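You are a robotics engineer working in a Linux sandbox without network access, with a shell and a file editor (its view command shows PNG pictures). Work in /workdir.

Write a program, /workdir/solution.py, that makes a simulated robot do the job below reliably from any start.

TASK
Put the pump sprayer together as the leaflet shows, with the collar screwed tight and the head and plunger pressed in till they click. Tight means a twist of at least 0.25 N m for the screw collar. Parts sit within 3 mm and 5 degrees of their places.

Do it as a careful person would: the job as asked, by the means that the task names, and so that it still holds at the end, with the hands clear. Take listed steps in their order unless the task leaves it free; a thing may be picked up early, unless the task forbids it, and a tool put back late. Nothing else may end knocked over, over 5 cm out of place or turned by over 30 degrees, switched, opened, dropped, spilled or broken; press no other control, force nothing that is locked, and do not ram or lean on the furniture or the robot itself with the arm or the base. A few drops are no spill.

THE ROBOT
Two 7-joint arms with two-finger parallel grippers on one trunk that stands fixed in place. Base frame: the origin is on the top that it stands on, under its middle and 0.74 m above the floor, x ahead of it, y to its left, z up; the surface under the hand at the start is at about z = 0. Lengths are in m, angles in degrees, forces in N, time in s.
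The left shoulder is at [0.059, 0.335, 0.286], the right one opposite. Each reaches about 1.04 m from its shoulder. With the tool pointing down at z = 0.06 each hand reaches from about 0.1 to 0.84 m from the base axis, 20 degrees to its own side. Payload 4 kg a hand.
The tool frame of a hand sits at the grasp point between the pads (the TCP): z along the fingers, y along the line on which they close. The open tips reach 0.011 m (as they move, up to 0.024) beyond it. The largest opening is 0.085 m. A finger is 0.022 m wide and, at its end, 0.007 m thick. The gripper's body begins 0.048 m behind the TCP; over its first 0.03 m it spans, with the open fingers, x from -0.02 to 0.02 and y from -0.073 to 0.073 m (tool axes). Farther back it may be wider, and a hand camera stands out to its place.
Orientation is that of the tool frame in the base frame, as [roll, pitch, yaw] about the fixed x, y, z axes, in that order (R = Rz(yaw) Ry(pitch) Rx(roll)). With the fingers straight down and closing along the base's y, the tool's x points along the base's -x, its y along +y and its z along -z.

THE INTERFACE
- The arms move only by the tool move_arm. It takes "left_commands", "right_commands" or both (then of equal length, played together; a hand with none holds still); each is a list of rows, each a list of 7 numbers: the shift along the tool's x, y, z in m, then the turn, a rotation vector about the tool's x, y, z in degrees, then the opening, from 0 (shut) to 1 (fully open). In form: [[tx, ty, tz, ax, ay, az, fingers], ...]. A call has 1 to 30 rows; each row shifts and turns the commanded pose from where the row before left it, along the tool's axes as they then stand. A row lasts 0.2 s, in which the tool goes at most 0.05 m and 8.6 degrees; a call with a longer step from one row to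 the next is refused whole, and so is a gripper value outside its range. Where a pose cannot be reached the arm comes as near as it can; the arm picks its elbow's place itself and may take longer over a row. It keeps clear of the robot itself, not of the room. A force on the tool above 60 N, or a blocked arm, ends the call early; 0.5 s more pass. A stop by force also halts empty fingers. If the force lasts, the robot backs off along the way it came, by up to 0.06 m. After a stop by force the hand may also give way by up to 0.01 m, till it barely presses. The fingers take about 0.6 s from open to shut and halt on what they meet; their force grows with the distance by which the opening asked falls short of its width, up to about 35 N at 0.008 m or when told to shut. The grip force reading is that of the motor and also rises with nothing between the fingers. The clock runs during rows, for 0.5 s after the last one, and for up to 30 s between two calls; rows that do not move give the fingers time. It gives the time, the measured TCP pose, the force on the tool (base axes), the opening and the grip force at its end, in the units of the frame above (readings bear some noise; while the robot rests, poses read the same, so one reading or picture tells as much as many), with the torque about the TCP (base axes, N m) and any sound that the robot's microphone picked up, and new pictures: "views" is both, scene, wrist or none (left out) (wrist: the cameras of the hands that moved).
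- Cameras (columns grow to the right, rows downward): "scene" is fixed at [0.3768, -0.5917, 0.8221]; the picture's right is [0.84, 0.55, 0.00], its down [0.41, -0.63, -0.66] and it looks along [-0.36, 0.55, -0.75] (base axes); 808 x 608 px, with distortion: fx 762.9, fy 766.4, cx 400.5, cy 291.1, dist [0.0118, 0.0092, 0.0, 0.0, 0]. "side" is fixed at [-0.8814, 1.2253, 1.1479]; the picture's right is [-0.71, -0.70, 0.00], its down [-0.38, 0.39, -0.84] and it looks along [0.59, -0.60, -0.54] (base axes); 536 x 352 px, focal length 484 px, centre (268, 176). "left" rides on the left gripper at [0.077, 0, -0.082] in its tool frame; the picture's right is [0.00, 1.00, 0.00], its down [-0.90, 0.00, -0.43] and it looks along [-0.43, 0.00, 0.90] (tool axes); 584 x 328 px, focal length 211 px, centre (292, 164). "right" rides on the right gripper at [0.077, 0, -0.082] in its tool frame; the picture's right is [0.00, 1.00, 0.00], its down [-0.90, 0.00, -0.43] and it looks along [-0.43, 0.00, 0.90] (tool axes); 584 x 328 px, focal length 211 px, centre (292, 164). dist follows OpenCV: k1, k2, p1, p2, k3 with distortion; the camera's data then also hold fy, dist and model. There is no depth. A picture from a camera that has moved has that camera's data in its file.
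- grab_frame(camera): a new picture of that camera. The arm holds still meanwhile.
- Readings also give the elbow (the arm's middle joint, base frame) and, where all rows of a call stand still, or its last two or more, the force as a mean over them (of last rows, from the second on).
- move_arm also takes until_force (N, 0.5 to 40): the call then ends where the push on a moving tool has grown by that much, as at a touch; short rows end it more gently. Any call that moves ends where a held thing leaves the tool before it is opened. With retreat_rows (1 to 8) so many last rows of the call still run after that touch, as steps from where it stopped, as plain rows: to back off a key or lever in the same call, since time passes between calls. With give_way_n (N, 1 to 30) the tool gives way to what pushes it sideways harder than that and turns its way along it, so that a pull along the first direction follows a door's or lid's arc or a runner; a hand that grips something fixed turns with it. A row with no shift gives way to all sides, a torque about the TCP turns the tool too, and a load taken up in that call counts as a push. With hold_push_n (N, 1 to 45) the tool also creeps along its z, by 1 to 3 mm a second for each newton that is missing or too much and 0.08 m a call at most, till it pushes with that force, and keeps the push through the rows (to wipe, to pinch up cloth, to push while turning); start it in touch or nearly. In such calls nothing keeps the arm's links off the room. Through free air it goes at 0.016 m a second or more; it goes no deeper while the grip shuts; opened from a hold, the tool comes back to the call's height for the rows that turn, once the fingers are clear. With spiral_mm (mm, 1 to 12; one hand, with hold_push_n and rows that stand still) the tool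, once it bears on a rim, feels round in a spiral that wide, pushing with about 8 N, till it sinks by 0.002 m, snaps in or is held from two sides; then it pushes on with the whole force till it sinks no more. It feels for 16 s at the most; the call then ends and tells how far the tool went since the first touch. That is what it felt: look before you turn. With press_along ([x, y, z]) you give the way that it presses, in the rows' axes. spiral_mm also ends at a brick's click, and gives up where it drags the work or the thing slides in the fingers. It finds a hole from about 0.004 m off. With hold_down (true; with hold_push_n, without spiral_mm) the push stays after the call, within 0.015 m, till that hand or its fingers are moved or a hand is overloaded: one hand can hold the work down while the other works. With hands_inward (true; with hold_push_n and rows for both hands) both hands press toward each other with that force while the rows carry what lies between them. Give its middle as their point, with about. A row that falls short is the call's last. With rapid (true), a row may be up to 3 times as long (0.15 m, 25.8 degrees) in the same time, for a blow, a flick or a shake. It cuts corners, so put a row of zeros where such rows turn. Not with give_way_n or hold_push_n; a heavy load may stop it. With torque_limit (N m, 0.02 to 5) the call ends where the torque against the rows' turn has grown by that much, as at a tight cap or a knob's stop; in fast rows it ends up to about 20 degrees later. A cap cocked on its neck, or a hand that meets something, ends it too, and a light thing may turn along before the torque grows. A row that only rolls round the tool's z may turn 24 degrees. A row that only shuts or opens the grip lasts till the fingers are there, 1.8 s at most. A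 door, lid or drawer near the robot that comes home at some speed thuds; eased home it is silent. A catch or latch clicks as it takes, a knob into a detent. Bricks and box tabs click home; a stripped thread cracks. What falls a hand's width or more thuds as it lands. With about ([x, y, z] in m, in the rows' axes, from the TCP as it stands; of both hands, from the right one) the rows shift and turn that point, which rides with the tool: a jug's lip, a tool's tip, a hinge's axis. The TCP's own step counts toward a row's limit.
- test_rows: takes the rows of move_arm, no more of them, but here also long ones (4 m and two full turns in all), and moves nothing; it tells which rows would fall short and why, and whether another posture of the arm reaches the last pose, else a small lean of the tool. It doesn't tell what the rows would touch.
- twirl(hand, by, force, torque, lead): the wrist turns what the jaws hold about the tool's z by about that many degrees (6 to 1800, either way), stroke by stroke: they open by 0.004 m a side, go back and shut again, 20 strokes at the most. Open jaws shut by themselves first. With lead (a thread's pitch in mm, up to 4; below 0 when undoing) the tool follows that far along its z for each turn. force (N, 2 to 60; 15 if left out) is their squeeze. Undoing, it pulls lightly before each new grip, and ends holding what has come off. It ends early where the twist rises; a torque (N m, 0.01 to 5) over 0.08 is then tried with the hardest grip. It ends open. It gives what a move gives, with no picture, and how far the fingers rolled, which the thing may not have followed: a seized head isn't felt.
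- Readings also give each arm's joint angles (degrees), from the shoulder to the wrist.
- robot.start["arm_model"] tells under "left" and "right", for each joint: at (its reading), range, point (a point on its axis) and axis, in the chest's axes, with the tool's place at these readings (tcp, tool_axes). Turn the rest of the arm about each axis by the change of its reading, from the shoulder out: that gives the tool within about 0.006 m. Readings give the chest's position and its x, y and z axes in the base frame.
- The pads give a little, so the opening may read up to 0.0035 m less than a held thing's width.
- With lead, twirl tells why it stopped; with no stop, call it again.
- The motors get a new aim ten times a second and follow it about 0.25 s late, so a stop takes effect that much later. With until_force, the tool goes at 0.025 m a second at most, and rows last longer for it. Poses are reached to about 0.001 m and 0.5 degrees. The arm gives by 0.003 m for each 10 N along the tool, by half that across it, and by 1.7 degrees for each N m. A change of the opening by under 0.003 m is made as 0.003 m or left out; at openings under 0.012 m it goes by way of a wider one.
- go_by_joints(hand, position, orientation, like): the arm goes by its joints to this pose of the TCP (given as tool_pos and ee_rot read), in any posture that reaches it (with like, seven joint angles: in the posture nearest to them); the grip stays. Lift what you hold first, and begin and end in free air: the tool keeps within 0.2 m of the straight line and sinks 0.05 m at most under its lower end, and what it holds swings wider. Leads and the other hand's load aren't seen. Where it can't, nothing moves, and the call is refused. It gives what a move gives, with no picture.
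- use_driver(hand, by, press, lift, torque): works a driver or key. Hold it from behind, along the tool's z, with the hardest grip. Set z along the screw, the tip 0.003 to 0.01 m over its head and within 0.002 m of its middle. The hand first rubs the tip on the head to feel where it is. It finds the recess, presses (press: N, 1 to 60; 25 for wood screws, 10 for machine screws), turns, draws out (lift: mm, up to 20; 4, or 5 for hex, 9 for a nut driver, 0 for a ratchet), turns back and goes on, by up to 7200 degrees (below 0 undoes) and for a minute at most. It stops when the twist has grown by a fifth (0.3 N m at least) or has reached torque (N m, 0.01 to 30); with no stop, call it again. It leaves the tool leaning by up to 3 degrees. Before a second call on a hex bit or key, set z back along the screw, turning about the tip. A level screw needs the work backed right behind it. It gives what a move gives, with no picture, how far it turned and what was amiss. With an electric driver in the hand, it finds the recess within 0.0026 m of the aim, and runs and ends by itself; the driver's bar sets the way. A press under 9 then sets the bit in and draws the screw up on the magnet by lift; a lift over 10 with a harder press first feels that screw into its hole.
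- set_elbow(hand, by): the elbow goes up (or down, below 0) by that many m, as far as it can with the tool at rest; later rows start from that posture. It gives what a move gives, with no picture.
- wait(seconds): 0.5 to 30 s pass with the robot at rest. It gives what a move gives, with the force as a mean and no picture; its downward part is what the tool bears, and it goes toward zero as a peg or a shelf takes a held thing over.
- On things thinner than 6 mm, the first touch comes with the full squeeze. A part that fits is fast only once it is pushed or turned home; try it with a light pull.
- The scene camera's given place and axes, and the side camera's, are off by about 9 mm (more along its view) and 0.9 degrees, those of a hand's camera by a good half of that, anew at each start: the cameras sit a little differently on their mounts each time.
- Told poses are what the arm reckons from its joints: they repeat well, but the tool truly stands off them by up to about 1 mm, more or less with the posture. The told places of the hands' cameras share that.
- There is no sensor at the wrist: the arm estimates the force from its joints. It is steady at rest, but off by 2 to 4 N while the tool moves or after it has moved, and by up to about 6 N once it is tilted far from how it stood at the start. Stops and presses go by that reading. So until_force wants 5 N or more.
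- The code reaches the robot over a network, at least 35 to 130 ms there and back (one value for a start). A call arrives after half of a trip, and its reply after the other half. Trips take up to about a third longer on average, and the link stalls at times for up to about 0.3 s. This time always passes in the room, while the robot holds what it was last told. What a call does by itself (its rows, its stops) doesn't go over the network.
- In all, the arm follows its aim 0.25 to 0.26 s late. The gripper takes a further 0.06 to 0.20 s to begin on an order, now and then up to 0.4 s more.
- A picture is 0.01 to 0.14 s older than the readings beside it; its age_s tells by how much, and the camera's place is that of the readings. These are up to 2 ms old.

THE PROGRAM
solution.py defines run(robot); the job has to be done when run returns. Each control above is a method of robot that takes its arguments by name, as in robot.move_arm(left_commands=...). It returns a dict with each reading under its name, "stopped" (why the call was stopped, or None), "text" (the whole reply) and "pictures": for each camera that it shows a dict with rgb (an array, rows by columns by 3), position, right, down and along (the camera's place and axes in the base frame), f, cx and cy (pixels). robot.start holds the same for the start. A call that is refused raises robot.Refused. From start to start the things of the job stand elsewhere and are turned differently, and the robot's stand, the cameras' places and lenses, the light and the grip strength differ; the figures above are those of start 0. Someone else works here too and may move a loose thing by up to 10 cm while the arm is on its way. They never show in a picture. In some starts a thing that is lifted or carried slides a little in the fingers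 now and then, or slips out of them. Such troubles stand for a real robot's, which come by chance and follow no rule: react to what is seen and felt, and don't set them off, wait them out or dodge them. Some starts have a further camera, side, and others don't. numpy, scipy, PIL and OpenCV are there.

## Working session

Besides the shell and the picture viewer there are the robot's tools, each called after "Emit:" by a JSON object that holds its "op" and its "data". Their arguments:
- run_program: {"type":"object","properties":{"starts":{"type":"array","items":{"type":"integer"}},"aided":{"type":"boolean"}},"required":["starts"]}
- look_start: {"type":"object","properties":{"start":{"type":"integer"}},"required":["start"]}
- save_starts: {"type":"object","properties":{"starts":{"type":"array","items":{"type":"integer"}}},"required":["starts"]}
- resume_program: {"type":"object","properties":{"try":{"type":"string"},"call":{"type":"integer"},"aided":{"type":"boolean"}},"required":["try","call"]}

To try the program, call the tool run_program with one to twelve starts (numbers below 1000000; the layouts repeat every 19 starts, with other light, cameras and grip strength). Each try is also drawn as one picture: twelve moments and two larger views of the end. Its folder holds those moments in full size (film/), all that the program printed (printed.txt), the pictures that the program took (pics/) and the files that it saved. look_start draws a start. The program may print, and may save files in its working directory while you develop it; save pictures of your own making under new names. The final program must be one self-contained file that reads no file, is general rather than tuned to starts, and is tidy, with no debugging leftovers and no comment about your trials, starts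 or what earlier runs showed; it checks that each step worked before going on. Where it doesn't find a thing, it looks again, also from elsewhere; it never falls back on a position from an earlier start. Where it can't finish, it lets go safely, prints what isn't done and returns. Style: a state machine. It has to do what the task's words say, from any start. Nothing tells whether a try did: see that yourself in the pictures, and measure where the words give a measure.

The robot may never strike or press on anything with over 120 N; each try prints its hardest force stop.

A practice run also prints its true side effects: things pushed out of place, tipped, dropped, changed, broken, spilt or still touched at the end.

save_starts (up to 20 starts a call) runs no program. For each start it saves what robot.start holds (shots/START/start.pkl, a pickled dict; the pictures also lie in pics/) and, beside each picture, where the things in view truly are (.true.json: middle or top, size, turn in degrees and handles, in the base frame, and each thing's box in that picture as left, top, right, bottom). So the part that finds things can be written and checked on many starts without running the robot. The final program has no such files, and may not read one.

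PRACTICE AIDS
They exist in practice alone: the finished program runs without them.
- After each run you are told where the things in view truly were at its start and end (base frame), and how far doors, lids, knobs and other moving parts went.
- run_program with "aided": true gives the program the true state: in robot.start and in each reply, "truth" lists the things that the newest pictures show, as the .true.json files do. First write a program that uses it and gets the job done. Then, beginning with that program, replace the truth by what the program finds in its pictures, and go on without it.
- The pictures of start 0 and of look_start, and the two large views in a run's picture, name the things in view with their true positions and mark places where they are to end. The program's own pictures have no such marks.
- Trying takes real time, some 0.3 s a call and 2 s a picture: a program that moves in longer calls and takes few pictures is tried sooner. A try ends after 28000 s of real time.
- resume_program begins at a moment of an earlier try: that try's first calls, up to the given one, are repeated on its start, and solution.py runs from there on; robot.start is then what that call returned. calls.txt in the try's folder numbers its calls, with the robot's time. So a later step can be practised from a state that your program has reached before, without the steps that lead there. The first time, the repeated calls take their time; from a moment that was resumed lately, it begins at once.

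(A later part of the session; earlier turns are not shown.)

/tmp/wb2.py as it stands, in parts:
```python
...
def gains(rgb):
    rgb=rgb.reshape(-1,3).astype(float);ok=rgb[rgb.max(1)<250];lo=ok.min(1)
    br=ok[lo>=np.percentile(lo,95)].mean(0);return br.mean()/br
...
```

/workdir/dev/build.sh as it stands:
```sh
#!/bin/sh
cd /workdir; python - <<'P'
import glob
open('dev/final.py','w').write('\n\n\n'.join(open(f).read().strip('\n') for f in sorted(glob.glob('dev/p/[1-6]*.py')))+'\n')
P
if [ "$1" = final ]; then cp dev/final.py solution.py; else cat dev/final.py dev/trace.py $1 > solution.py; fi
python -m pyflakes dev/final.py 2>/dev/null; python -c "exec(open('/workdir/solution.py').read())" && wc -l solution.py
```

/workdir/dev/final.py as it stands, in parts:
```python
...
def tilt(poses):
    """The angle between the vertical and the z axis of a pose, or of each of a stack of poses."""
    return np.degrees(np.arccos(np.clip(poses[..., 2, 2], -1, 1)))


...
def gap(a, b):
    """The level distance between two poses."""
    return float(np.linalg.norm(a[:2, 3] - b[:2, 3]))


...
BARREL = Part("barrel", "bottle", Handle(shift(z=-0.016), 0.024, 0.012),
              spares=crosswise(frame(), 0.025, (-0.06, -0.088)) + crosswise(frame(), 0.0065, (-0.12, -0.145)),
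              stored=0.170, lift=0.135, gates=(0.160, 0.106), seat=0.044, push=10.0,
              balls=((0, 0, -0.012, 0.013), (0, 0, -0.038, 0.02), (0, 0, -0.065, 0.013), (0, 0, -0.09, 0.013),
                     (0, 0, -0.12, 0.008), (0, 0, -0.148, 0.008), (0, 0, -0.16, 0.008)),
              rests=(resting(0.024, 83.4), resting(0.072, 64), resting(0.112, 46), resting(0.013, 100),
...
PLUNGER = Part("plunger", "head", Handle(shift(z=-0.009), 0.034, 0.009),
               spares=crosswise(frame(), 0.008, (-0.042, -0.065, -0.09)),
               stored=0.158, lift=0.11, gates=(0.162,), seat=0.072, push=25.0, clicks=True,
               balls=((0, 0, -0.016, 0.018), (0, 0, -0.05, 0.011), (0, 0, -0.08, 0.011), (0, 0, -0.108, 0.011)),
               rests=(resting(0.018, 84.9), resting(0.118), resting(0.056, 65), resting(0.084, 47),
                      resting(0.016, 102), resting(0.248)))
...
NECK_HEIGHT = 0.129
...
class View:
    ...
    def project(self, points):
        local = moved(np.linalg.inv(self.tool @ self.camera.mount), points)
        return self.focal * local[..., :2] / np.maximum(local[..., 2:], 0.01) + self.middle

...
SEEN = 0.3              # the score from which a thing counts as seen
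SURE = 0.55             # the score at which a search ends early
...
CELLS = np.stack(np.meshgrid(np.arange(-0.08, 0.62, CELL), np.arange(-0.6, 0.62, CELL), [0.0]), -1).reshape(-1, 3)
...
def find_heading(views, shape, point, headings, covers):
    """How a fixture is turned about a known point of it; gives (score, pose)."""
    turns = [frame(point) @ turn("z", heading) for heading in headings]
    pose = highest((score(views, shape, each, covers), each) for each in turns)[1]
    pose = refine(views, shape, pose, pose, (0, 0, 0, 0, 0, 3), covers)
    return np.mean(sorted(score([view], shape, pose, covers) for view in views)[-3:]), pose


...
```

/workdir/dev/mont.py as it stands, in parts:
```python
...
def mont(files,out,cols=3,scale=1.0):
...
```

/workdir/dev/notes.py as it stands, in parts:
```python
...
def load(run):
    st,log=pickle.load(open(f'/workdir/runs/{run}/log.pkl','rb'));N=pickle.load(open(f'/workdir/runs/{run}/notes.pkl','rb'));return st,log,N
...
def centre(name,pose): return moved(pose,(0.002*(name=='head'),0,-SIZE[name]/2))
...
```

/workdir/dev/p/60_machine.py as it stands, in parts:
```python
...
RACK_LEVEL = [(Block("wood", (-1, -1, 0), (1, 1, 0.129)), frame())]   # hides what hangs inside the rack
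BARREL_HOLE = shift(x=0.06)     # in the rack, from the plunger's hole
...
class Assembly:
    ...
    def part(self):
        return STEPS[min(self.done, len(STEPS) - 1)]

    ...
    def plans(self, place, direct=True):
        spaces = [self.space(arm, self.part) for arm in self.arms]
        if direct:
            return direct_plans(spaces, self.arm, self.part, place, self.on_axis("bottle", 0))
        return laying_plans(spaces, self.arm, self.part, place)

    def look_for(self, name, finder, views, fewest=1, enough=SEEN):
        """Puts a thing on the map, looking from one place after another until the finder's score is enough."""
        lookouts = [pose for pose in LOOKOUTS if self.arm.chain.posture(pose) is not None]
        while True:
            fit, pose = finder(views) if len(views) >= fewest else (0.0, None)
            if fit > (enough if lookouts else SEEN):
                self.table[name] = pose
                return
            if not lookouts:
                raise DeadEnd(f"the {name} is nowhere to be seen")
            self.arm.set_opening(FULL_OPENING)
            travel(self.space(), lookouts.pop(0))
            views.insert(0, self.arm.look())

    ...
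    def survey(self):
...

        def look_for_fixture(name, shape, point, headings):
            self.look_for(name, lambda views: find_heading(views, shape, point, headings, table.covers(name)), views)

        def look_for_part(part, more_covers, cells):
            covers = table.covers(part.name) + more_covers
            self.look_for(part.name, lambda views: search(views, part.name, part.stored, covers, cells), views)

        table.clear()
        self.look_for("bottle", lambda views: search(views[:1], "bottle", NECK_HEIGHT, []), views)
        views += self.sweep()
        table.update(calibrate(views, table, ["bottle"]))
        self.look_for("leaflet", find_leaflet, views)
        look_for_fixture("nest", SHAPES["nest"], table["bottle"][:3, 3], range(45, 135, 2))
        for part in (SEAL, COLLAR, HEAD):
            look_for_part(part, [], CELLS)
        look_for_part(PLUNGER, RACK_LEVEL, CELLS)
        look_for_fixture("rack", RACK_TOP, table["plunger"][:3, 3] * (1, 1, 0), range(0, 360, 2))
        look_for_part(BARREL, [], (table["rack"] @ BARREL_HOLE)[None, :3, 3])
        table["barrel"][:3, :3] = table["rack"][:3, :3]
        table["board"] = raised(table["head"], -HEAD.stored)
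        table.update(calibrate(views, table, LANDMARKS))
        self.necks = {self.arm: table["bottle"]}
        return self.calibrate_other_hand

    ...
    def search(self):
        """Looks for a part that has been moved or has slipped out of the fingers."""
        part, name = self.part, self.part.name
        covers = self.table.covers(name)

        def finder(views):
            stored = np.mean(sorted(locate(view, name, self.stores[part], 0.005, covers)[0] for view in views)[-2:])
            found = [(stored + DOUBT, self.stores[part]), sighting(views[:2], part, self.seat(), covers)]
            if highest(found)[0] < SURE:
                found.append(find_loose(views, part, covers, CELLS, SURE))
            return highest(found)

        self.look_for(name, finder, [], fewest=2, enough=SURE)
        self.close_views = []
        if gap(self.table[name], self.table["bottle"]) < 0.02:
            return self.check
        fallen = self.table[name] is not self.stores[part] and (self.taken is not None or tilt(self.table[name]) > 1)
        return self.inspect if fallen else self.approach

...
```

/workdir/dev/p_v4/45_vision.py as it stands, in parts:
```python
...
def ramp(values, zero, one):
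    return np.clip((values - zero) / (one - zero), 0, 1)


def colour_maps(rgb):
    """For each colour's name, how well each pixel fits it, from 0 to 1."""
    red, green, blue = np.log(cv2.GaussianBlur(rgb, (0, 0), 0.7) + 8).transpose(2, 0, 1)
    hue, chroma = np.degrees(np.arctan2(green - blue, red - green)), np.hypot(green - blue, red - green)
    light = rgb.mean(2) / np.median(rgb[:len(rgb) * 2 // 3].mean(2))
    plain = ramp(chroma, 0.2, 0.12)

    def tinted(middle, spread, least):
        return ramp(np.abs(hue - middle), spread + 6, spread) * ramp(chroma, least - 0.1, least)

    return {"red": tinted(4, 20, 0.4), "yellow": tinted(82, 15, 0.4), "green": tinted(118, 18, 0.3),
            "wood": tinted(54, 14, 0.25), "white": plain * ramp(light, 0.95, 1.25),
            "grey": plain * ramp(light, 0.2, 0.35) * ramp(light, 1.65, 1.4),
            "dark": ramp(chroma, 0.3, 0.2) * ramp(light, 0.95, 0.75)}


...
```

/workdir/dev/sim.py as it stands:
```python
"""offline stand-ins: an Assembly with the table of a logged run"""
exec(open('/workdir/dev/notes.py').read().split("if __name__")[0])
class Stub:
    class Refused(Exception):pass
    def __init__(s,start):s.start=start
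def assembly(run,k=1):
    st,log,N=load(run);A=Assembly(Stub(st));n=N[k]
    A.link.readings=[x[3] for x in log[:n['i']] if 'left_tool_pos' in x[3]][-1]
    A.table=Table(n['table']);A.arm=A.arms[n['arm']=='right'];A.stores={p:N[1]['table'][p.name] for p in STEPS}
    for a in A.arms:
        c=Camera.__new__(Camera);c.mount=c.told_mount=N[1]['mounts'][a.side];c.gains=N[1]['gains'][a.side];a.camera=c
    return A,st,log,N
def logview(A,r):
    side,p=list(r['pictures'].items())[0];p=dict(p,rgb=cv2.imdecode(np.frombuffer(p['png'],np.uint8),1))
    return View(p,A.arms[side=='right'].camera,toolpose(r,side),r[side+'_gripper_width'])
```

View /workdir/v/a.png

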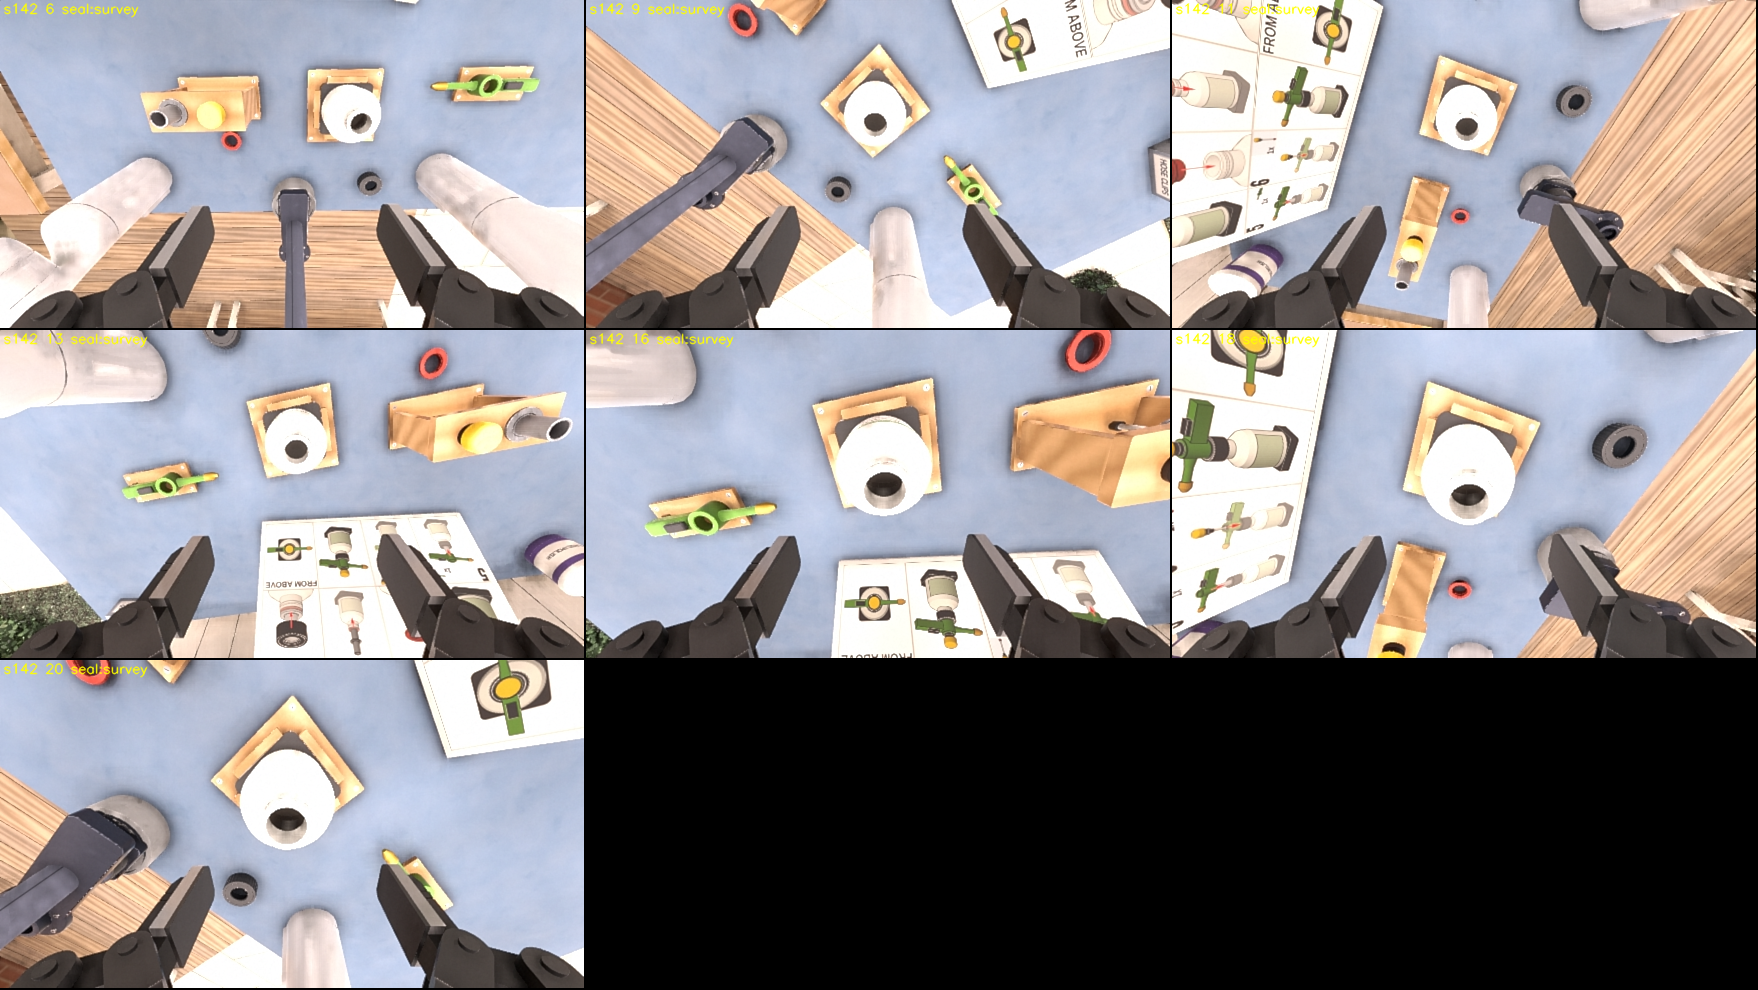

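```bash
cd /workdir; cat > /tmp/c.py <<'E'
exec(open('/workdir/dev/sim.py').read())
ims=[]
for run,calls in (('021_start142',(6,11,13)),('032_start408',(6,11,13))):
  A,st,log,N=assembly(run);print(A.arms[0].camera.gains)
  for i in calls:
    r=log[i-1][3]
    if not r.get('pictures'):continue
    v=logview(A,r);p=list(r['pictures'].values())[0];im0=cv2.imdecode(np.frombuffer(p['png'],np.uint8),1)
    c=v.colours;m=np.dstack([c['grey']*0.8,c['yellow'],c['wood']])
    ims+=[im0[...,::-1].copy(),(m*255).astype(np.uint8)]
    T=N[1]['table']
    for nm,pt in(('cap',T['plunger'][:3,3]),('top',T['plunger'][:3,3]+(0.022,0.03,-0.027)),('top2',T['plunger'][:3,3]+(-0.022,-0.03,-0.027)),('nest',T['bottle'][:3,3]+(0.06,0.04,-0.121))):
        u=np.rint(v.project(pt)).astype(int)
        if (u>0).all() and (u<v.size).all():
            px=im0[u[1],u[0]];l=np.log(np.minimum(px*v.camera.gains,255*v.camera.gains.min())+8);print(run,i,nm,px,'hue %.0f chroma %.2f'%(np.degrees(np.arctan2(l[1]-l[2],l[0]-l[1])),np.hypot(l[1]-l[2],l[0]-l[1])))
mont(ims,'/workdir/v/a.png',4)
E
python /tmp/c.py
```

```text
[0.9992 0.9995 1.0013]
021_start142 6 cap [255 254 186] hue 89 chroma 0.30
021_start142 6 top [251 216 149] hue 68 chroma 0.38
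021_start142 6 top2 [255 245 180] hue 83 chroma 0.30
021_start142 6 nest [255 223 162] hue 67 chroma 0.33
021_start142 11 cap [255 255 226] hue 90 chroma 0.11
021_start142 11 top [252 214 149] hue 65 chroma 0.38
021_start142 11 top2 [255 248 186] hue 84 chroma 0.28
021_start142 11 nest [250 213 155] hue 63 chroma 0.34
021_start142 13 cap [255 255 213] hue 90 chroma 0.17
021_start142 13 top [254 254 215] hue 90 chroma 0.16
021_start142 13 top2 [253 254 195] hue 91 chroma 0.25
021_start142 13 nest [246 235 187] hue 79 chroma 0.22
[0.9398 1.0031 1.0649]
032_start408 11 top2 [255 216 153] hue 70 chroma 0.29
032_start408 11 nest [240 180 126] hue 53 chroma 0.35
032_start408 13 cap [255 253 118] hue 90 chroma 0.62
032_start408 13 top [229 167 104] hue 58 chroma 0.46
032_start408 13 top2 [255 194 130] hue 58 chroma 0.38
032_start408 13 nest [238 178 121] hue 55 chroma 0.38
```

View /workdir/v/a.png

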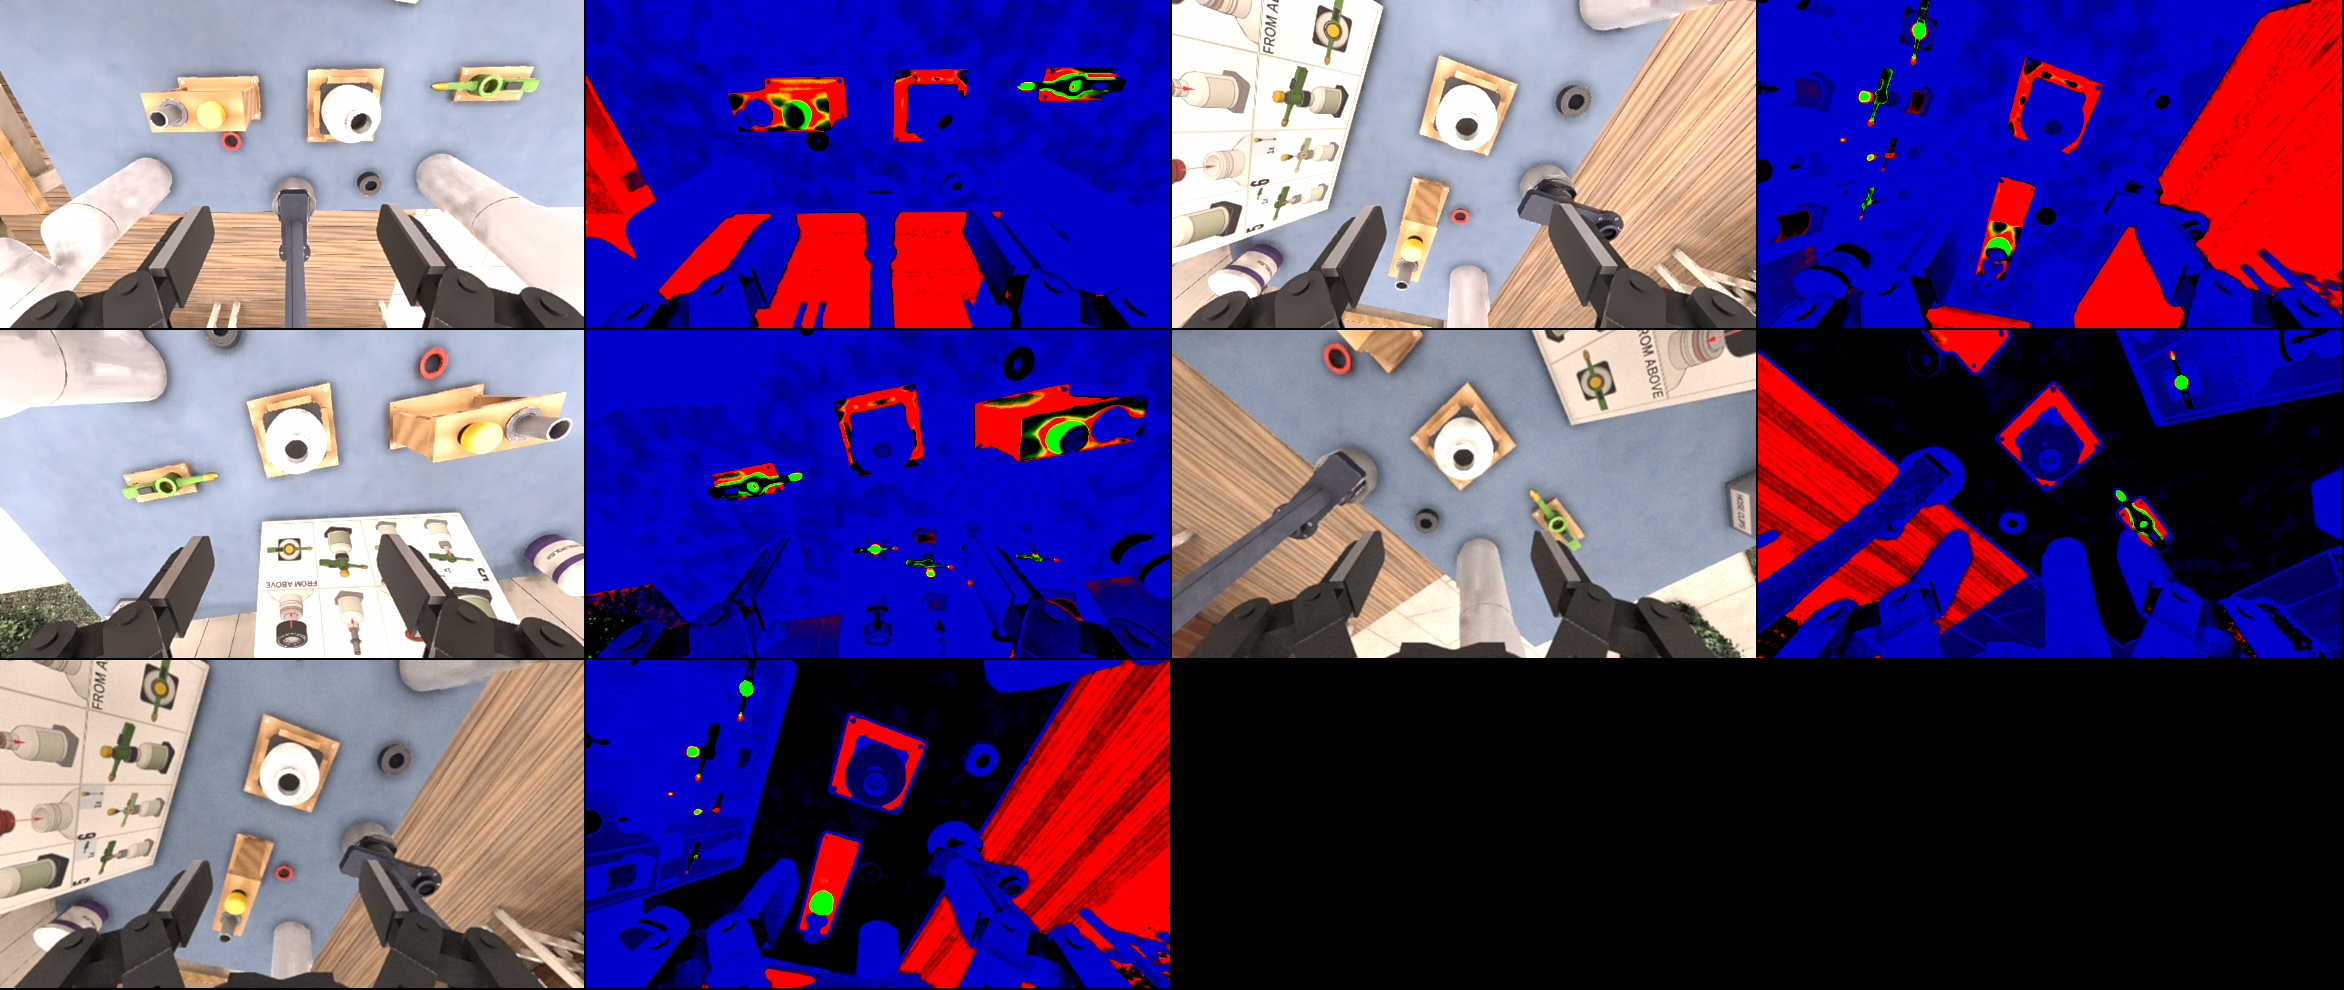

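```bash
cd /workdir; python - <<'E'
p='dev/p/45_vision.py';s=open(p).read()
s=s.replace('''    return {"red": tinted(4, 20, 0.4), "yellow": tinted(82, 15, 0.4), "green": tinted(118, 18, 0.3),
            "wood": tinted(54, 14, 0.25), "white": plain * ramp(light, 0.95, 1.25),
''','''    burnt = tinted(75, 20, 0.15) * ramp(rgb[..., 0] / rgb.max(), 0.94, 0.98)    # overexposed wood or yellow
    return {"red": tinted(4, 20, 0.4), "green": tinted(118, 18, 0.3),
            "yellow": np.maximum(tinted(82, 15, 0.4), burnt), "wood": np.maximum(tinted(54, 14, 0.25), burnt),
            "white": plain * ramp(light, 0.95, 1.25),
''')
open(p,'w').write(s)
E
cat > /tmp/d.py <<'E'
exec(open('/workdir/dev/t_survey.py').read().split("if __name__")[0])
with Pool(2) as P:
    for r in P.imap(job,sys.argv[1].split(',')):print(r)
E
export OMP_NUM_THREADS=1; python /tmp/d.py 021_start142,032_start408,032_start402,019_start111,021_start133,025_start209; python - <<'E'
exec(open('/workdir/dev/sim.py').read())
out=[]
for f in sorted(glob.glob('/workdir/runs/0[1-9]*/notes.pkl')):
    run=f.split('/')[3]
    try:st,log,N=load(run)
    except Exception: continue
    if N[0]['state']!='survey':continue
    for side in('left','right'):
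        P=[r['pictures'][side] for t,_,kw,r in log[:45] if side in (r.get('pictures') or {})][:3]
        if P:
            ims=[cv2.imdecode(np.frombuffer(p['png'],np.uint8),1) for p in P];out.append((int(np.mean([np.median(im[:218].mean(2)) for im in ims])),run[1:3]+'.'+run[9:],side[0]))
out.sort();print(len(out),out[:8],out[len(out)//2],out[-10:])
E
```

```text
('21.142', [0.54, 0.72, 0.96, 1.0, 0.94, 0.71, 0.84, 0.79, 0.53], [1, 1, 2, 3, 0], 0.6, 0.4, 25)
('32.408', [0.66, 0.82, 0.96, 1.0, 0.91, 0.74, 0.86, 0.43, 0.57], [1, 1, 0, 1, 0], -3.2, -0.1, 24)
('32.402', [0.52, 0.48, 0.92, 1.0, 0.9, 0.67, 0.75, 0.77, 0.36], [1, 108, 0, 1, 1], 0.2, 0.3, 23)
('19.111', [0.48, 0.62, 0.94, 0.97, 0.94, 0.78, 0.8, 0.77, 0.73], [2, 3, 1, 1, 1], 0.2, 0.1, 21)
('21.133', [0.68, 0.83, 0.98, 1.0, 0.97, 0.75, 0.81, 0.81, 0.47], [1, 1, 1, 1, 1], -0.1, -0.1, 21)
('25.209', [0.83, 0.86, 0.97, 1.0, 0.98, 0.75, 0.81, 0.82, 0.46], [1, 2, 1, 1, 1], -0.0, 0.1, 21)Traceback (most recent call last):
  File "<stdin>", line 7, in <module>
IndexError: list index out of range
```

```bash
cd /workdir; python - <<'E'
p='dev/p/60_machine.py';s=open(p).read()
a=s.index("        def look_for_fixture(");b=s.index("        table.clear()")
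s=s[:a]+'''        def look_for_fixture(name, shape, point, headings):
            covers = table.covers(name)
            self.look_for(name, lambda views: find_heading(views, shape, point, headings, covers), views, SURE)

        def look_for_part(part, more_covers=(), cells=CELLS, enough=SURE):
            covers = [*table.covers(part.name), *more_covers]
            self.look_for(part.name, lambda views: search(views, part.name, part.stored, covers, cells), views, enough)

'''+s[b:]
s=s.replace('''search(views[:1], "bottle", NECK_HEIGHT, []), views)''','''search(views[:1], "bottle", NECK_HEIGHT, []), views, SEEN)''')
s=s.replace('''find_leaflet, views)''','''find_leaflet, views, SEEN)''')
s=s.replace("look_for_part(part, [], CELLS)","look_for_part(part)").replace("look_for_part(PLUNGER, RACK_LEVEL, CELLS)","look_for_part(PLUNGER, RACK_LEVEL)")
s=s.replace('''look_for_part(BARREL, [], (table["rack"] @ BARREL_HOLE)[None, :3, 3])''','''look_for_part(BARREL, cells=(table["rack"] @ BARREL_HOLE)[None, :3, 3], enough=SEEN)''')
s=s.replace("def look_for(self, name, finder, views, fewest=1, enough=SEEN):","def look_for(self, name, finder, views, enough, fewest=1):")
s=s.replace("self.look_for(name, finder, [], fewest=2, enough=SURE)","self.look_for(name, finder, [], SURE, fewest=2)")
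open(p,'w').write(s)
E
dev/build.sh;awk 'length>120{print FILENAME": "FNR": "length}' dev/final.py; python - <<'E'
exec(open('/workdir/dev/sim.py').read())
out=[]
for f in sorted(glob.glob('/workdir/runs/0[1-9]*/notes.pkl')):
    run=f.split('/')[3]
    try:st,log,N=load(run)
    except Exception: continue
    if not N or N[0]['state']!='survey':continue
    for side in('left','right'):
        P=[r['pictures'][side] for t,_,kw,r in log[:45] if side in (r.get('pictures') or {})][:3]
        if P:
            ims=[cv2.imdecode(np.frombuffer(p['png'],np.uint8),1) for p in P];out.append((int(np.mean([np.median(im[:218].mean(2)) for im in ims])),run[1:3]+'.'+run[9:],side[0]))
out.sort();print(len(out),out[:8],out[len(out)//2],out[-10:])
E
```

```text
1795 solution.py
279 [(93, '51.506', 'r'), (95, '30.309', 'r'), (96, '24.201', 'r'), (96, '31.201', 'r'), (99, '22.203', 'l'), (99, '23.203', 'l'), (99, '24.203', 'l'), (99, '25.203', 'l')] (129, '52.513', 'r') [(167, '18.102', 'l'), (168, '20.128', 'l'), (171, '32.406', 'r'), (172, '52.518', 'l'), (174, '51.508', 'r'), (178, '52.517', 'l'), (180, '18.105', 'l'), (187, '18.111', 'l'), (187, '19.111', 'l'), (197, '21.142', 'l')]
```

```bash
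cd /workdir; cat > dev/t_spins.py <<'E'
exec(open('/workdir/dev/sim.py').read())
import dataclasses
def cases():
    out=[]
    for f in sorted(glob.glob('/workdir/runs/0[2-9]*/notes.pkl')):
        N=pickle.load(open(f,'rb'));seen=[]
        if not N or N[0]['state']!='survey':continue
        for k,n in enumerate(N):
            if n['state']=='inspect' and n['part']=='barrel' and not n['err']:
                p=n['table']['barrel']
                if all(gap(p,q)>0.01 for q in seen):seen.append(p);out.append((f.split('/')[3],k))
    return out
def job(c):
    A,st,log,N=assembly(*c);A.done=1;place=A.table['barrel'];o=[]
    for spins in(range(0,360,90),range(0,360,20)):
        object.__setattr__(BARREL,'spins',spins);t=time.process_time()
        p=next(A.plans(place),None);o.append((p and (p[0].side,round(180-tilt(place@p[2])),round(180-tilt(p[2]))),round(time.process_time()-t,1)))
    return c,centre('barrel',place).round(3),round(tilt(place)),o
if __name__=='__main__':
    with Pool(2) as P:
        for r in P.imap(job,cases()):print(*r)
E
export OMP_NUM_THREADS=1; python dev/t_spins.py
```

```text
('023_start201', 18) [ 0.345 -0.247  0.038] 64 [(None, 1.2), (None, 1.2)]
('023_start201', 22) [0.336 0.034 0.007] 94 [(None, 1.2), (None, 1.1)]
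('023_start202', 18) [0.399 0.105 0.007] 77 [(None, 1.1), (None, 1.1)]
('023_start202', 22) [ 0.422 -0.098  0.058] 46 [(None, 1.1), (None, 1.1)]
('023_start203', 18) [ 0.602 -0.485  0.022] 88 [(('right', 44, 45), 1.2), (('right', 44, 45), 1.2)]
('023_start203', 22) [0.445 0.262 0.043] 72 [(None, 1.2), (None, 1.1)]
('023_start205', 14) [ 0.39  -0.228  0.038] 64 [(None, 1.1), (None, 1.0)]
('023_start205', 18) [ 0.398 -0.013  0.027] 78 [(None, 1.1), (None, 1.1)]
('024_start200', 18) [0.366 0.262 0.015] 83 [(('left', 43, 40), 1.1), (('left', 43, 40), 1.1)]
('024_start202', 14) [0.295 0.03  0.015] 83 [(None, 1.1), (None, 1.1)]
('024_start203', 19) [0.231 0.13  0.015] 83 [(('right', 38, 45), 1.1), (('right', 38, 45), 1.1)]
('024_start204', 14) [0.272 0.093 0.02 ] 79 [(None, 1.0), (None, 1.1)]
('024_start205', 14) [0.127 0.008 0.022] 92 [(None, 1.0), (None, 1.0)]
('024_start205', 19) [0.356 0.24  0.015] 83 [(None, 1.0), (None, 1.0)]
('024_start205', 24) [0.347 0.23  0.015] 83 [(None, 1.0), (None, 1.1)]
('024_start205', 29) [0.348 0.242 0.015] 83 [(None, 1.0), (None, 1.1)]
('024_start205', 34) [0.348 0.249 0.015] 83 [(None, 1.1), (None, 1.1)]
('030_start303', 15) [0.323 0.059 0.015] 83 [(('left', 48, 35), 1.2), (('left', 48, 35), 1.3)]
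('030_start303', 26) [0.317 0.06  0.015] 83 [(None, 1.2), (('left', 23, 65), 1.2)]
('031_start200', 8) [0.322 0.152 0.015] 83 [(('right', 43, 40), 1.2), (('right', 43, 40), 1.4)]
('031_start201', 8) [0.266 0.188 0.02 ] 90 [(None, 1.1), (None, 1.1)]
('031_start202', 8) [0.303 0.25  0.018] 87 [(('left', 42, 45), 1.4), (('left', 42, 45), 1.4)]
('031_start203', 8) [0.345 0.047 0.015] 83 [(('left', 30, 60), 1.2), (('right', 24, 70), 1.1)]
('031_start204', 8) [0.376 0.171 0.015] 83 [(None, 1.1), (None, 1.3)]
('031_start204', 12) [0.3   0.073 0.038] 64 [(None, 1.3), (None, 1.2)]
('031_start206', 8) [0.297 0.06  0.015] 83 [(None, 1.3), (None, 1.3)]
('031_start207', 8) [0.343 0.023 0.015] 83 [(None, 1.2), (None, 1.2)]
('031_start207', 13) [ 0.36  -0.182  0.015] 83 [(('right', 43, 40), 1.3), (('right', 43, 40), 1.4)]
('032_start402', 16) [0.23  0.27  0.091] 0 [(('right', 0, 0), 2.0), (('right', 0, 0), 2.0)]
('032_start404', 17) [0.319 0.087 0.015] 83 [(None, 1.3), (None, 1.2)]
('032_start404', 22) [ 0.36  -0.296  0.015] 83 [(('left', 36, 50), 1.3), (('left', 36, 50), 1.2)]
```

Emit:
{"op": "run_program", "data": {"starts": [600,601,602,603,604,605,606,607,608,609,610,611]}}

```text
start 600: the program ran to its end; ended at 584 s after 182 calls; force stops 0; side effects: none; picture: runs/053_start600/film.png
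truly, at the start (base frame, m): neck seal middle [0.168, 0.168, 0.006], turned -108.0 degrees; pump barrel middle [0.23, 0.27, 0.092], turned -90.0 degrees; screw collar middle [0.129, -0.101, 0.011], turned -94.0 degrees; sprayer head middle [0.25, -0.248, 0.025], turned -90.0 degrees; pump plunger middle [0.23, 0.21, 0.099], turned -90.0 degrees; sprayer leaflet middle [0.404, -0.103, 0.133], turned -90.0 degrees; sprayer bottle middle [0.21, 0.0, 0.069], turned -90.0 degrees; glass polish tub middle [0.58, 0.52, 0.045], turned -72.0 degrees
truly, at the end (base frame, m): neck seal middle [0.21, -0.001, 0.127], turned -161.0 degrees; pump barrel middle [0.21, -0.001, 0.095], turned -90.0 degrees; screw collar middle [0.21, 0.0, 0.13], turned -98.0 degrees; sprayer head middle [0.21, 0.001, 0.157], turned -91.0 degrees; pump plunger middle [0.21, -0.001, 0.142], turned -120.0 degrees; glass polish tub middle [0.58, 0.52, 0.045], turned -72.0 degrees
The sprayer is assembled.

start 601: the program ran to its end; ended at 615 s after 193 calls; force stops 0; side effects: none; picture: runs/053_start601/film.png
truly, at the start (base frame, m): neck seal middle [0.055, 0.111, 0.006], turned -81.0 degrees; pump barrel middle [0.23, 0.27, 0.092], turned -90.0 degrees; screw collar middle [0.034, -0.103, 0.011], turned -82.0 degrees; sprayer head middle [0.25, -0.248, 0.025], turned -90.0 degrees; pump plunger middle [0.23, 0.21, 0.099], turned -90.0 degrees; sprayer leaflet middle [0.452, -0.031, 0.133], turned -74.0 degrees; sprayer bottle middle [0.21, 0.0, 0.069], turned -90.0 degrees
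truly, at the end (base frame, m): neck seal middle [0.209, -0.001, 0.127], turned -114.0 degrees; pump barrel middle [0.208, -0.001, 0.095], turned -87.0 degrees; screw collar middle [0.21, 0.0, 0.13], turned -66.0 degrees; sprayer head middle [0.208, 0.001, 0.157], turned -90.0 degrees; pump plunger middle [0.208, -0.001, 0.142], turned -120.0 degrees; glass polish tub middle [0.58, 0.52, 0.045], turned -72.0 degrees
The sprayer is assembled.

start 602: the program ran to its end; ended at 573 s after 179 calls; force stops 0; side effects: none; picture: runs/053_start602/film.png
truly, at the start (base frame, m): neck seal middle [0.115, 0.158, 0.006], turned -56.0 degrees; pump barrel middle [0.23, 0.27, 0.092], turned -90.0 degrees; screw collar middle [0.167, -0.179, 0.011], turned -122.0 degrees; sprayer head middle [0.25, -0.248, 0.025], turned -90.0 degrees; pump plunger middle [0.23, 0.21, 0.099], turned -90.0 degrees; sprayer leaflet middle [0.482, 0.116, 0.133], turned -72.0 degrees; sprayer bottle middle [0.21, 0.0, 0.069], turned -90.0 degrees
truly, at the end (base frame, m): neck seal middle [0.211, -0.001, 0.127], turned -72.0 degrees; pump barrel middle [0.211, 0.0, 0.095], turned -91.0 degrees; screw collar middle [0.21, 0.0, 0.13], turned -126.0 degrees; sprayer head middle [0.211, 0.002, 0.156], turned -90.0 degrees; pump plunger middle [0.211, 0.0, 0.142], turned -121.0 degrees
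The sprayer is assembled.

start 603: the program ran to its end; ended at 588 s after 185 calls; force stops 0; side effects: none; picture: runs/053_start603/film.png
truly, at the start (base frame, m): neck seal middle [0.13, 0.23, 0.006], turned -97.0 degrees; pump barrel middle [0.23, 0.27, 0.092], turned -90.0 degrees; screw collar middle [0.111, -0.144, 0.011], turned -113.0 degrees; sprayer head middle [0.25, -0.248, 0.025], turned -90.0 degrees; pump plunger middle [0.23, 0.21, 0.099], turned -90.0 degrees; glass polish tub middle [0.58, 0.52, 0.045], turned -72.0 degrees; sprayer leaflet middle [0.394, 0.057, 0.133], turned -90.0 degrees; sprayer bottle middle [0.21, 0.0, 0.069], turned -90.0 degrees
truly, at the end (base frame, m): neck seal middle [0.21, -0.001, 0.127], turned -110.0 degrees; pump barrel middle [0.21, 0.0, 0.095], turned -89.0 degrees; screw collar middle [0.21, 0.0, 0.13], turned -119.0 degrees; sprayer head middle [0.21, 0.002, 0.157], turned -90.0 degrees; pump plunger middle [0.21, 0.0, 0.142], turned -120.0 degrees; glass polish tub middle [0.58, 0.52, 0.045], turned -72.0 degrees
The sprayer is assembled.

start 604: the program ran to its end; ended at 601 s after 182 calls; force stops 0; side effects: none; picture: runs/053_start604/film.png
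truly, at the start (base frame, m): neck seal middle [0.152, 0.093, 0.006], turned -56.0 degrees; pump barrel middle [0.23, 0.22, 0.092], turned -90.0 degrees; screw collar middle [0.05, -0.132, 0.011], turned -96.0 degrees; sprayer head middle [0.25, -0.298, 0.025], turned -90.0 degrees; pump plunger middle [0.23, 0.16, 0.099], turned -90.0 degrees; sprayer leaflet middle [0.418, -0.058, 0.133], turned -81.0 degrees; sprayer bottle middle [0.21, -0.05, 0.069], turned -90.0 degrees; glass polish tub middle [0.58, 0.47, 0.045], turned -72.0 degrees
truly, at the end (base frame, m): neck seal middle [0.21, -0.05, 0.127], turned -70.0 degrees; pump barrel middle [0.211, -0.049, 0.095], turned -90.0 degrees; screw collar middle [0.21, -0.05, 0.13], turned -76.0 degrees; sprayer head middle [0.211, -0.047, 0.157], turned -90.0 degrees; pump plunger middle [0.211, -0.049, 0.142], turned -120.0 degrees
The sprayer is assembled.

start 605: the program ran to its end; ended at 587 s after 183 calls; force stops 0; side effects: none; picture: runs/053_start605/film.png
truly, at the start (base frame, m): neck seal middle [0.038, 0.217, 0.006], turned -113.0 degrees; pump barrel middle [0.23, 0.27, 0.092], turned -90.0 degrees; screw collar middle [0.034, -0.193, 0.011], turned -76.0 degrees; sprayer head middle [0.25, -0.248, 0.025], turned -90.0 degrees; pump plunger middle [0.23, 0.21, 0.099], turned -90.0 degrees; sprayer leaflet middle [0.451, -0.062, 0.133], turned -73.0 degrees; sprayer bottle middle [0.21, 0.0, 0.069], turned -90.0 degrees; glass polish tub middle [0.58, 0.52, 0.045], turned -72.0 degrees
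truly, at the end (base frame, m): neck seal middle [0.21, 0.0, 0.127], turned -142.0 degrees; pump barrel middle [0.211, 0.0, 0.095], turned -91.0 degrees; screw collar middle [0.21, 0.0, 0.13], turned -63.0 degrees; sprayer head middle [0.211, 0.002, 0.157], turned -90.0 degrees; pump plunger middle [0.211, 0.0, 0.142], turned -120.0 degrees; glass polish tub middle [0.58, 0.52, 0.045], turned -72.0 degrees
The sprayer is assembled.

start 606: the program ran to its end; ended at 583 s after 183 calls; force stops 0; side effects: none; picture: runs/053_start606/film.png
truly, at the start (base frame, m): neck seal middle [0.141, 0.185, 0.006], turned -93.0 degrees; pump barrel middle [0.23, 0.27, 0.092], turned -90.0 degrees; screw collar middle [0.166, -0.161, 0.011], turned -62.0 degrees; sprayer head middle [0.25, -0.248, 0.025], turned -90.0 degrees; pump plunger middle [0.23, 0.21, 0.099], turned -90.0 degrees; sprayer leaflet middle [0.479, -0.026, 0.133], turned -71.0 degrees; sprayer bottle middle [0.21, 0.0, 0.069], turned -90.0 degrees
truly, at the end (base frame, m): neck seal middle [0.211, 0.0, 0.127], turned -94.0 degrees; pump barrel middle [0.211, 0.0, 0.095], turned -81.0 degrees; screw collar middle [0.21, 0.0, 0.13], turned -68.0 degrees; sprayer head middle [0.211, 0.002, 0.157], turned -90.0 degrees; pump plunger middle [0.211, 0.0, 0.142], turned -119.0 degrees; glass polish tub middle [0.58, 0.52, 0.045], turned -72.0 degrees
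The sprayer is assembled.

start 607: the program ran to its end; ended at 579 s after 180 calls; force stops 0; side effects: none; picture: runs/053_start607/film.png
truly, at the start (base frame, m): neck seal middle [0.039, 0.197, 0.006], turned -101.0 degrees; pump barrel middle [0.23, 0.27, 0.092], turned -90.0 degrees; screw collar middle [0.089, -0.159, 0.011], turned -78.0 degrees; sprayer head middle [0.25, -0.248, 0.025], turned -90.0 degrees; pump plunger middle [0.23, 0.21, 0.099], turned -90.0 degrees; sprayer leaflet middle [0.453, 0.074, 0.133], turned -109.0 degrees; sprayer bottle middle [0.21, 0.0, 0.069], turned -90.0 degrees; glass polish tub middle [0.58, 0.52, 0.045], turned -72.0 degrees
truly, at the end (base frame, m): neck seal middle [0.209, 0.0, 0.127], turned -129.0 degrees; pump barrel middle [0.209, 0.0, 0.095], turned -89.0 degrees; screw collar middle [0.21, 0.0, 0.13], turned -52.0 degrees; sprayer head middle [0.209, 0.002, 0.156], turned -90.0 degrees; pump plunger middle [0.209, 0.0, 0.142], turned -125.0 degrees; glass polish tub middle [0.58, 0.52, 0.045], turned -72.0 degrees
The sprayer is assembled.

start 608: the program ran to its end; ended at 638 s after 196 calls; force stops 0; side effects: none; picture: runs/053_start608/film.png
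truly, at the start (base frame, m): neck seal middle [0.061, 0.23, 0.006], turned -125.0 degrees; pump barrel middle [0.18, 0.32, 0.092], turned -90.0 degrees; screw collar middle [0.074, -0.215, 0.011], turned -102.0 degrees; sprayer head middle [0.2, -0.198, 0.025], turned -90.0 degrees; pump plunger middle [0.18, 0.26, 0.099], turned -90.0 degrees; glass polish tub middle [0.53, 0.57, 0.045], turned -72.0 degrees; sprayer leaflet middle [0.372, -0.073, 0.133], turned -87.0 degrees; sprayer bottle middle [0.16, 0.05, 0.069], turned -90.0 degrees
truly, at the end (base frame, m): neck seal middle [0.159, 0.05, 0.127], turned -149.0 degrees; pump barrel middle [0.159, 0.05, 0.095], turned -86.0 degrees; screw collar middle [0.16, 0.05, 0.13], turned -104.0 degrees; sprayer head middle [0.159, 0.052, 0.156], turned -90.0 degrees; pump plunger middle [0.159, 0.05, 0.142], turned -100.0 degrees; glass polish tub middle [0.53, 0.57, 0.045], turned -72.0 degrees
The sprayer is assembled.

start 609: the program ran to its end; ended at 595 s after 179 calls; force stops 0; side effects: none; picture: runs/053_start609/film.png
truly, at the start (base frame, m): neck seal middle [0.095, 0.188, 0.006], turned -88.0 degrees; pump barrel middle [0.23, 0.27, 0.092], turned -90.0 degrees; screw collar middle [0.131, -0.245, 0.011], turned -59.0 degrees; sprayer head middle [0.25, -0.248, 0.025], turned -90.0 degrees; pump plunger middle [0.23, 0.21, 0.099], turned -90.0 degrees; sprayer leaflet middle [0.476, -0.063, 0.133], turned -97.0 degrees; sprayer bottle middle [0.21, 0.0, 0.069], turned -90.0 degrees; glass polish tub middle [0.58, 0.52, 0.045], turned -72.0 degrees
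truly, at the end (base frame, m): neck seal middle [0.21, 0.0, 0.127], turned -120.0 degrees; pump barrel middle [0.209, 0.0, 0.095], turned -90.0 degrees; screw collar middle [0.21, 0.0, 0.13], turned -63.0 degrees; sprayer head middle [0.209, 0.002, 0.156], turned -90.0 degrees; pump plunger middle [0.209, 0.0, 0.142], turned -120.0 degrees; glass polish tub middle [0.58, 0.52, 0.045], turned -72.0 degrees
The sprayer is assembled.

start 610: the program ran to its end; ended at 258 s after 72 calls; force stops 0; side effects: none; picture: runs/053_start610/film.png
truly, at the start (base frame, m): neck seal middle [0.111, 0.189, 0.006], turned -61.0 degrees; pump barrel middle [0.23, 0.27, 0.092], turned -90.0 degrees; screw collar middle [0.132, -0.137, 0.011], turned -85.0 degrees; sprayer head middle [0.25, -0.248, 0.025], turned -90.0 degrees; pump plunger middle [0.23, 0.21, 0.099], turned -90.0 degrees; sprayer leaflet middle [0.483, -0.043, 0.133], turned -74.0 degrees; glass polish tub middle [0.58, 0.52, 0.045], turned -72.0 degrees; sprayer bottle middle [0.21, 0.0, 0.069], turned -90.0 degrees
truly, at the end (base frame, m): neck seal middle [0.151, 0.267, 0.006], turned -58.0 degrees; pump barrel middle [0.23, 0.27, 0.092], turned -90.0 degrees; screw collar middle [0.132, -0.137, 0.011], turned -85.0 degrees; sprayer head middle [0.25, -0.248, 0.025], turned -90.0 degrees; pump plunger middle [0.23, 0.21, 0.099], turned -90.0 degrees; glass polish tub middle [0.58, 0.52, 0.045], turned -72.0 degrees
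approach (seal): it is not where it was last seen
approach (seal): there is no way to take it
approach (seal): there is no way to take it
approach (seal): there is no way to take it
Not done: seal, barrel, collar, head, plunger.

start 611: the program ran to its end; ended at 631 s after 192 calls; force stops 0; side effects: none; picture: runs/053_start611/film.png
truly, at the start (base frame, m): neck seal middle [0.215, 0.111, 0.006], turned -83.0 degrees; pump barrel middle [0.23, 0.27, 0.092], turned -90.0 degrees; screw collar middle [0.162, -0.128, 0.011], turned -128.0 degrees; sprayer head middle [0.25, -0.248, 0.025], turned -90.0 degrees; pump plunger middle [0.23, 0.21, 0.099], turned -90.0 degrees; sprayer leaflet middle [0.472, -0.028, 0.133], turned -99.0 degrees; glass polish tub middle [0.58, 0.52, 0.045], turned -72.0 degrees; sprayer bottle middle [0.21, 0.0, 0.069], turned -90.0 degrees
truly, at the end (base frame, m): neck seal middle [0.21, 0.001, 0.127], turned -118.0 degrees; pump barrel middle [0.21, 0.001, 0.095], turned -89.0 degrees; screw collar middle [0.21, 0.0, 0.13], turned -131.0 degrees; sprayer head middle [0.21, 0.003, 0.157], turned -90.0 degrees; pump plunger middle [0.21, 0.001, 0.142], turned -120.0 degrees; glass polish tub middle [0.58, 0.52, 0.045], turned -72.0 degrees
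The sprayer is assembled.
```

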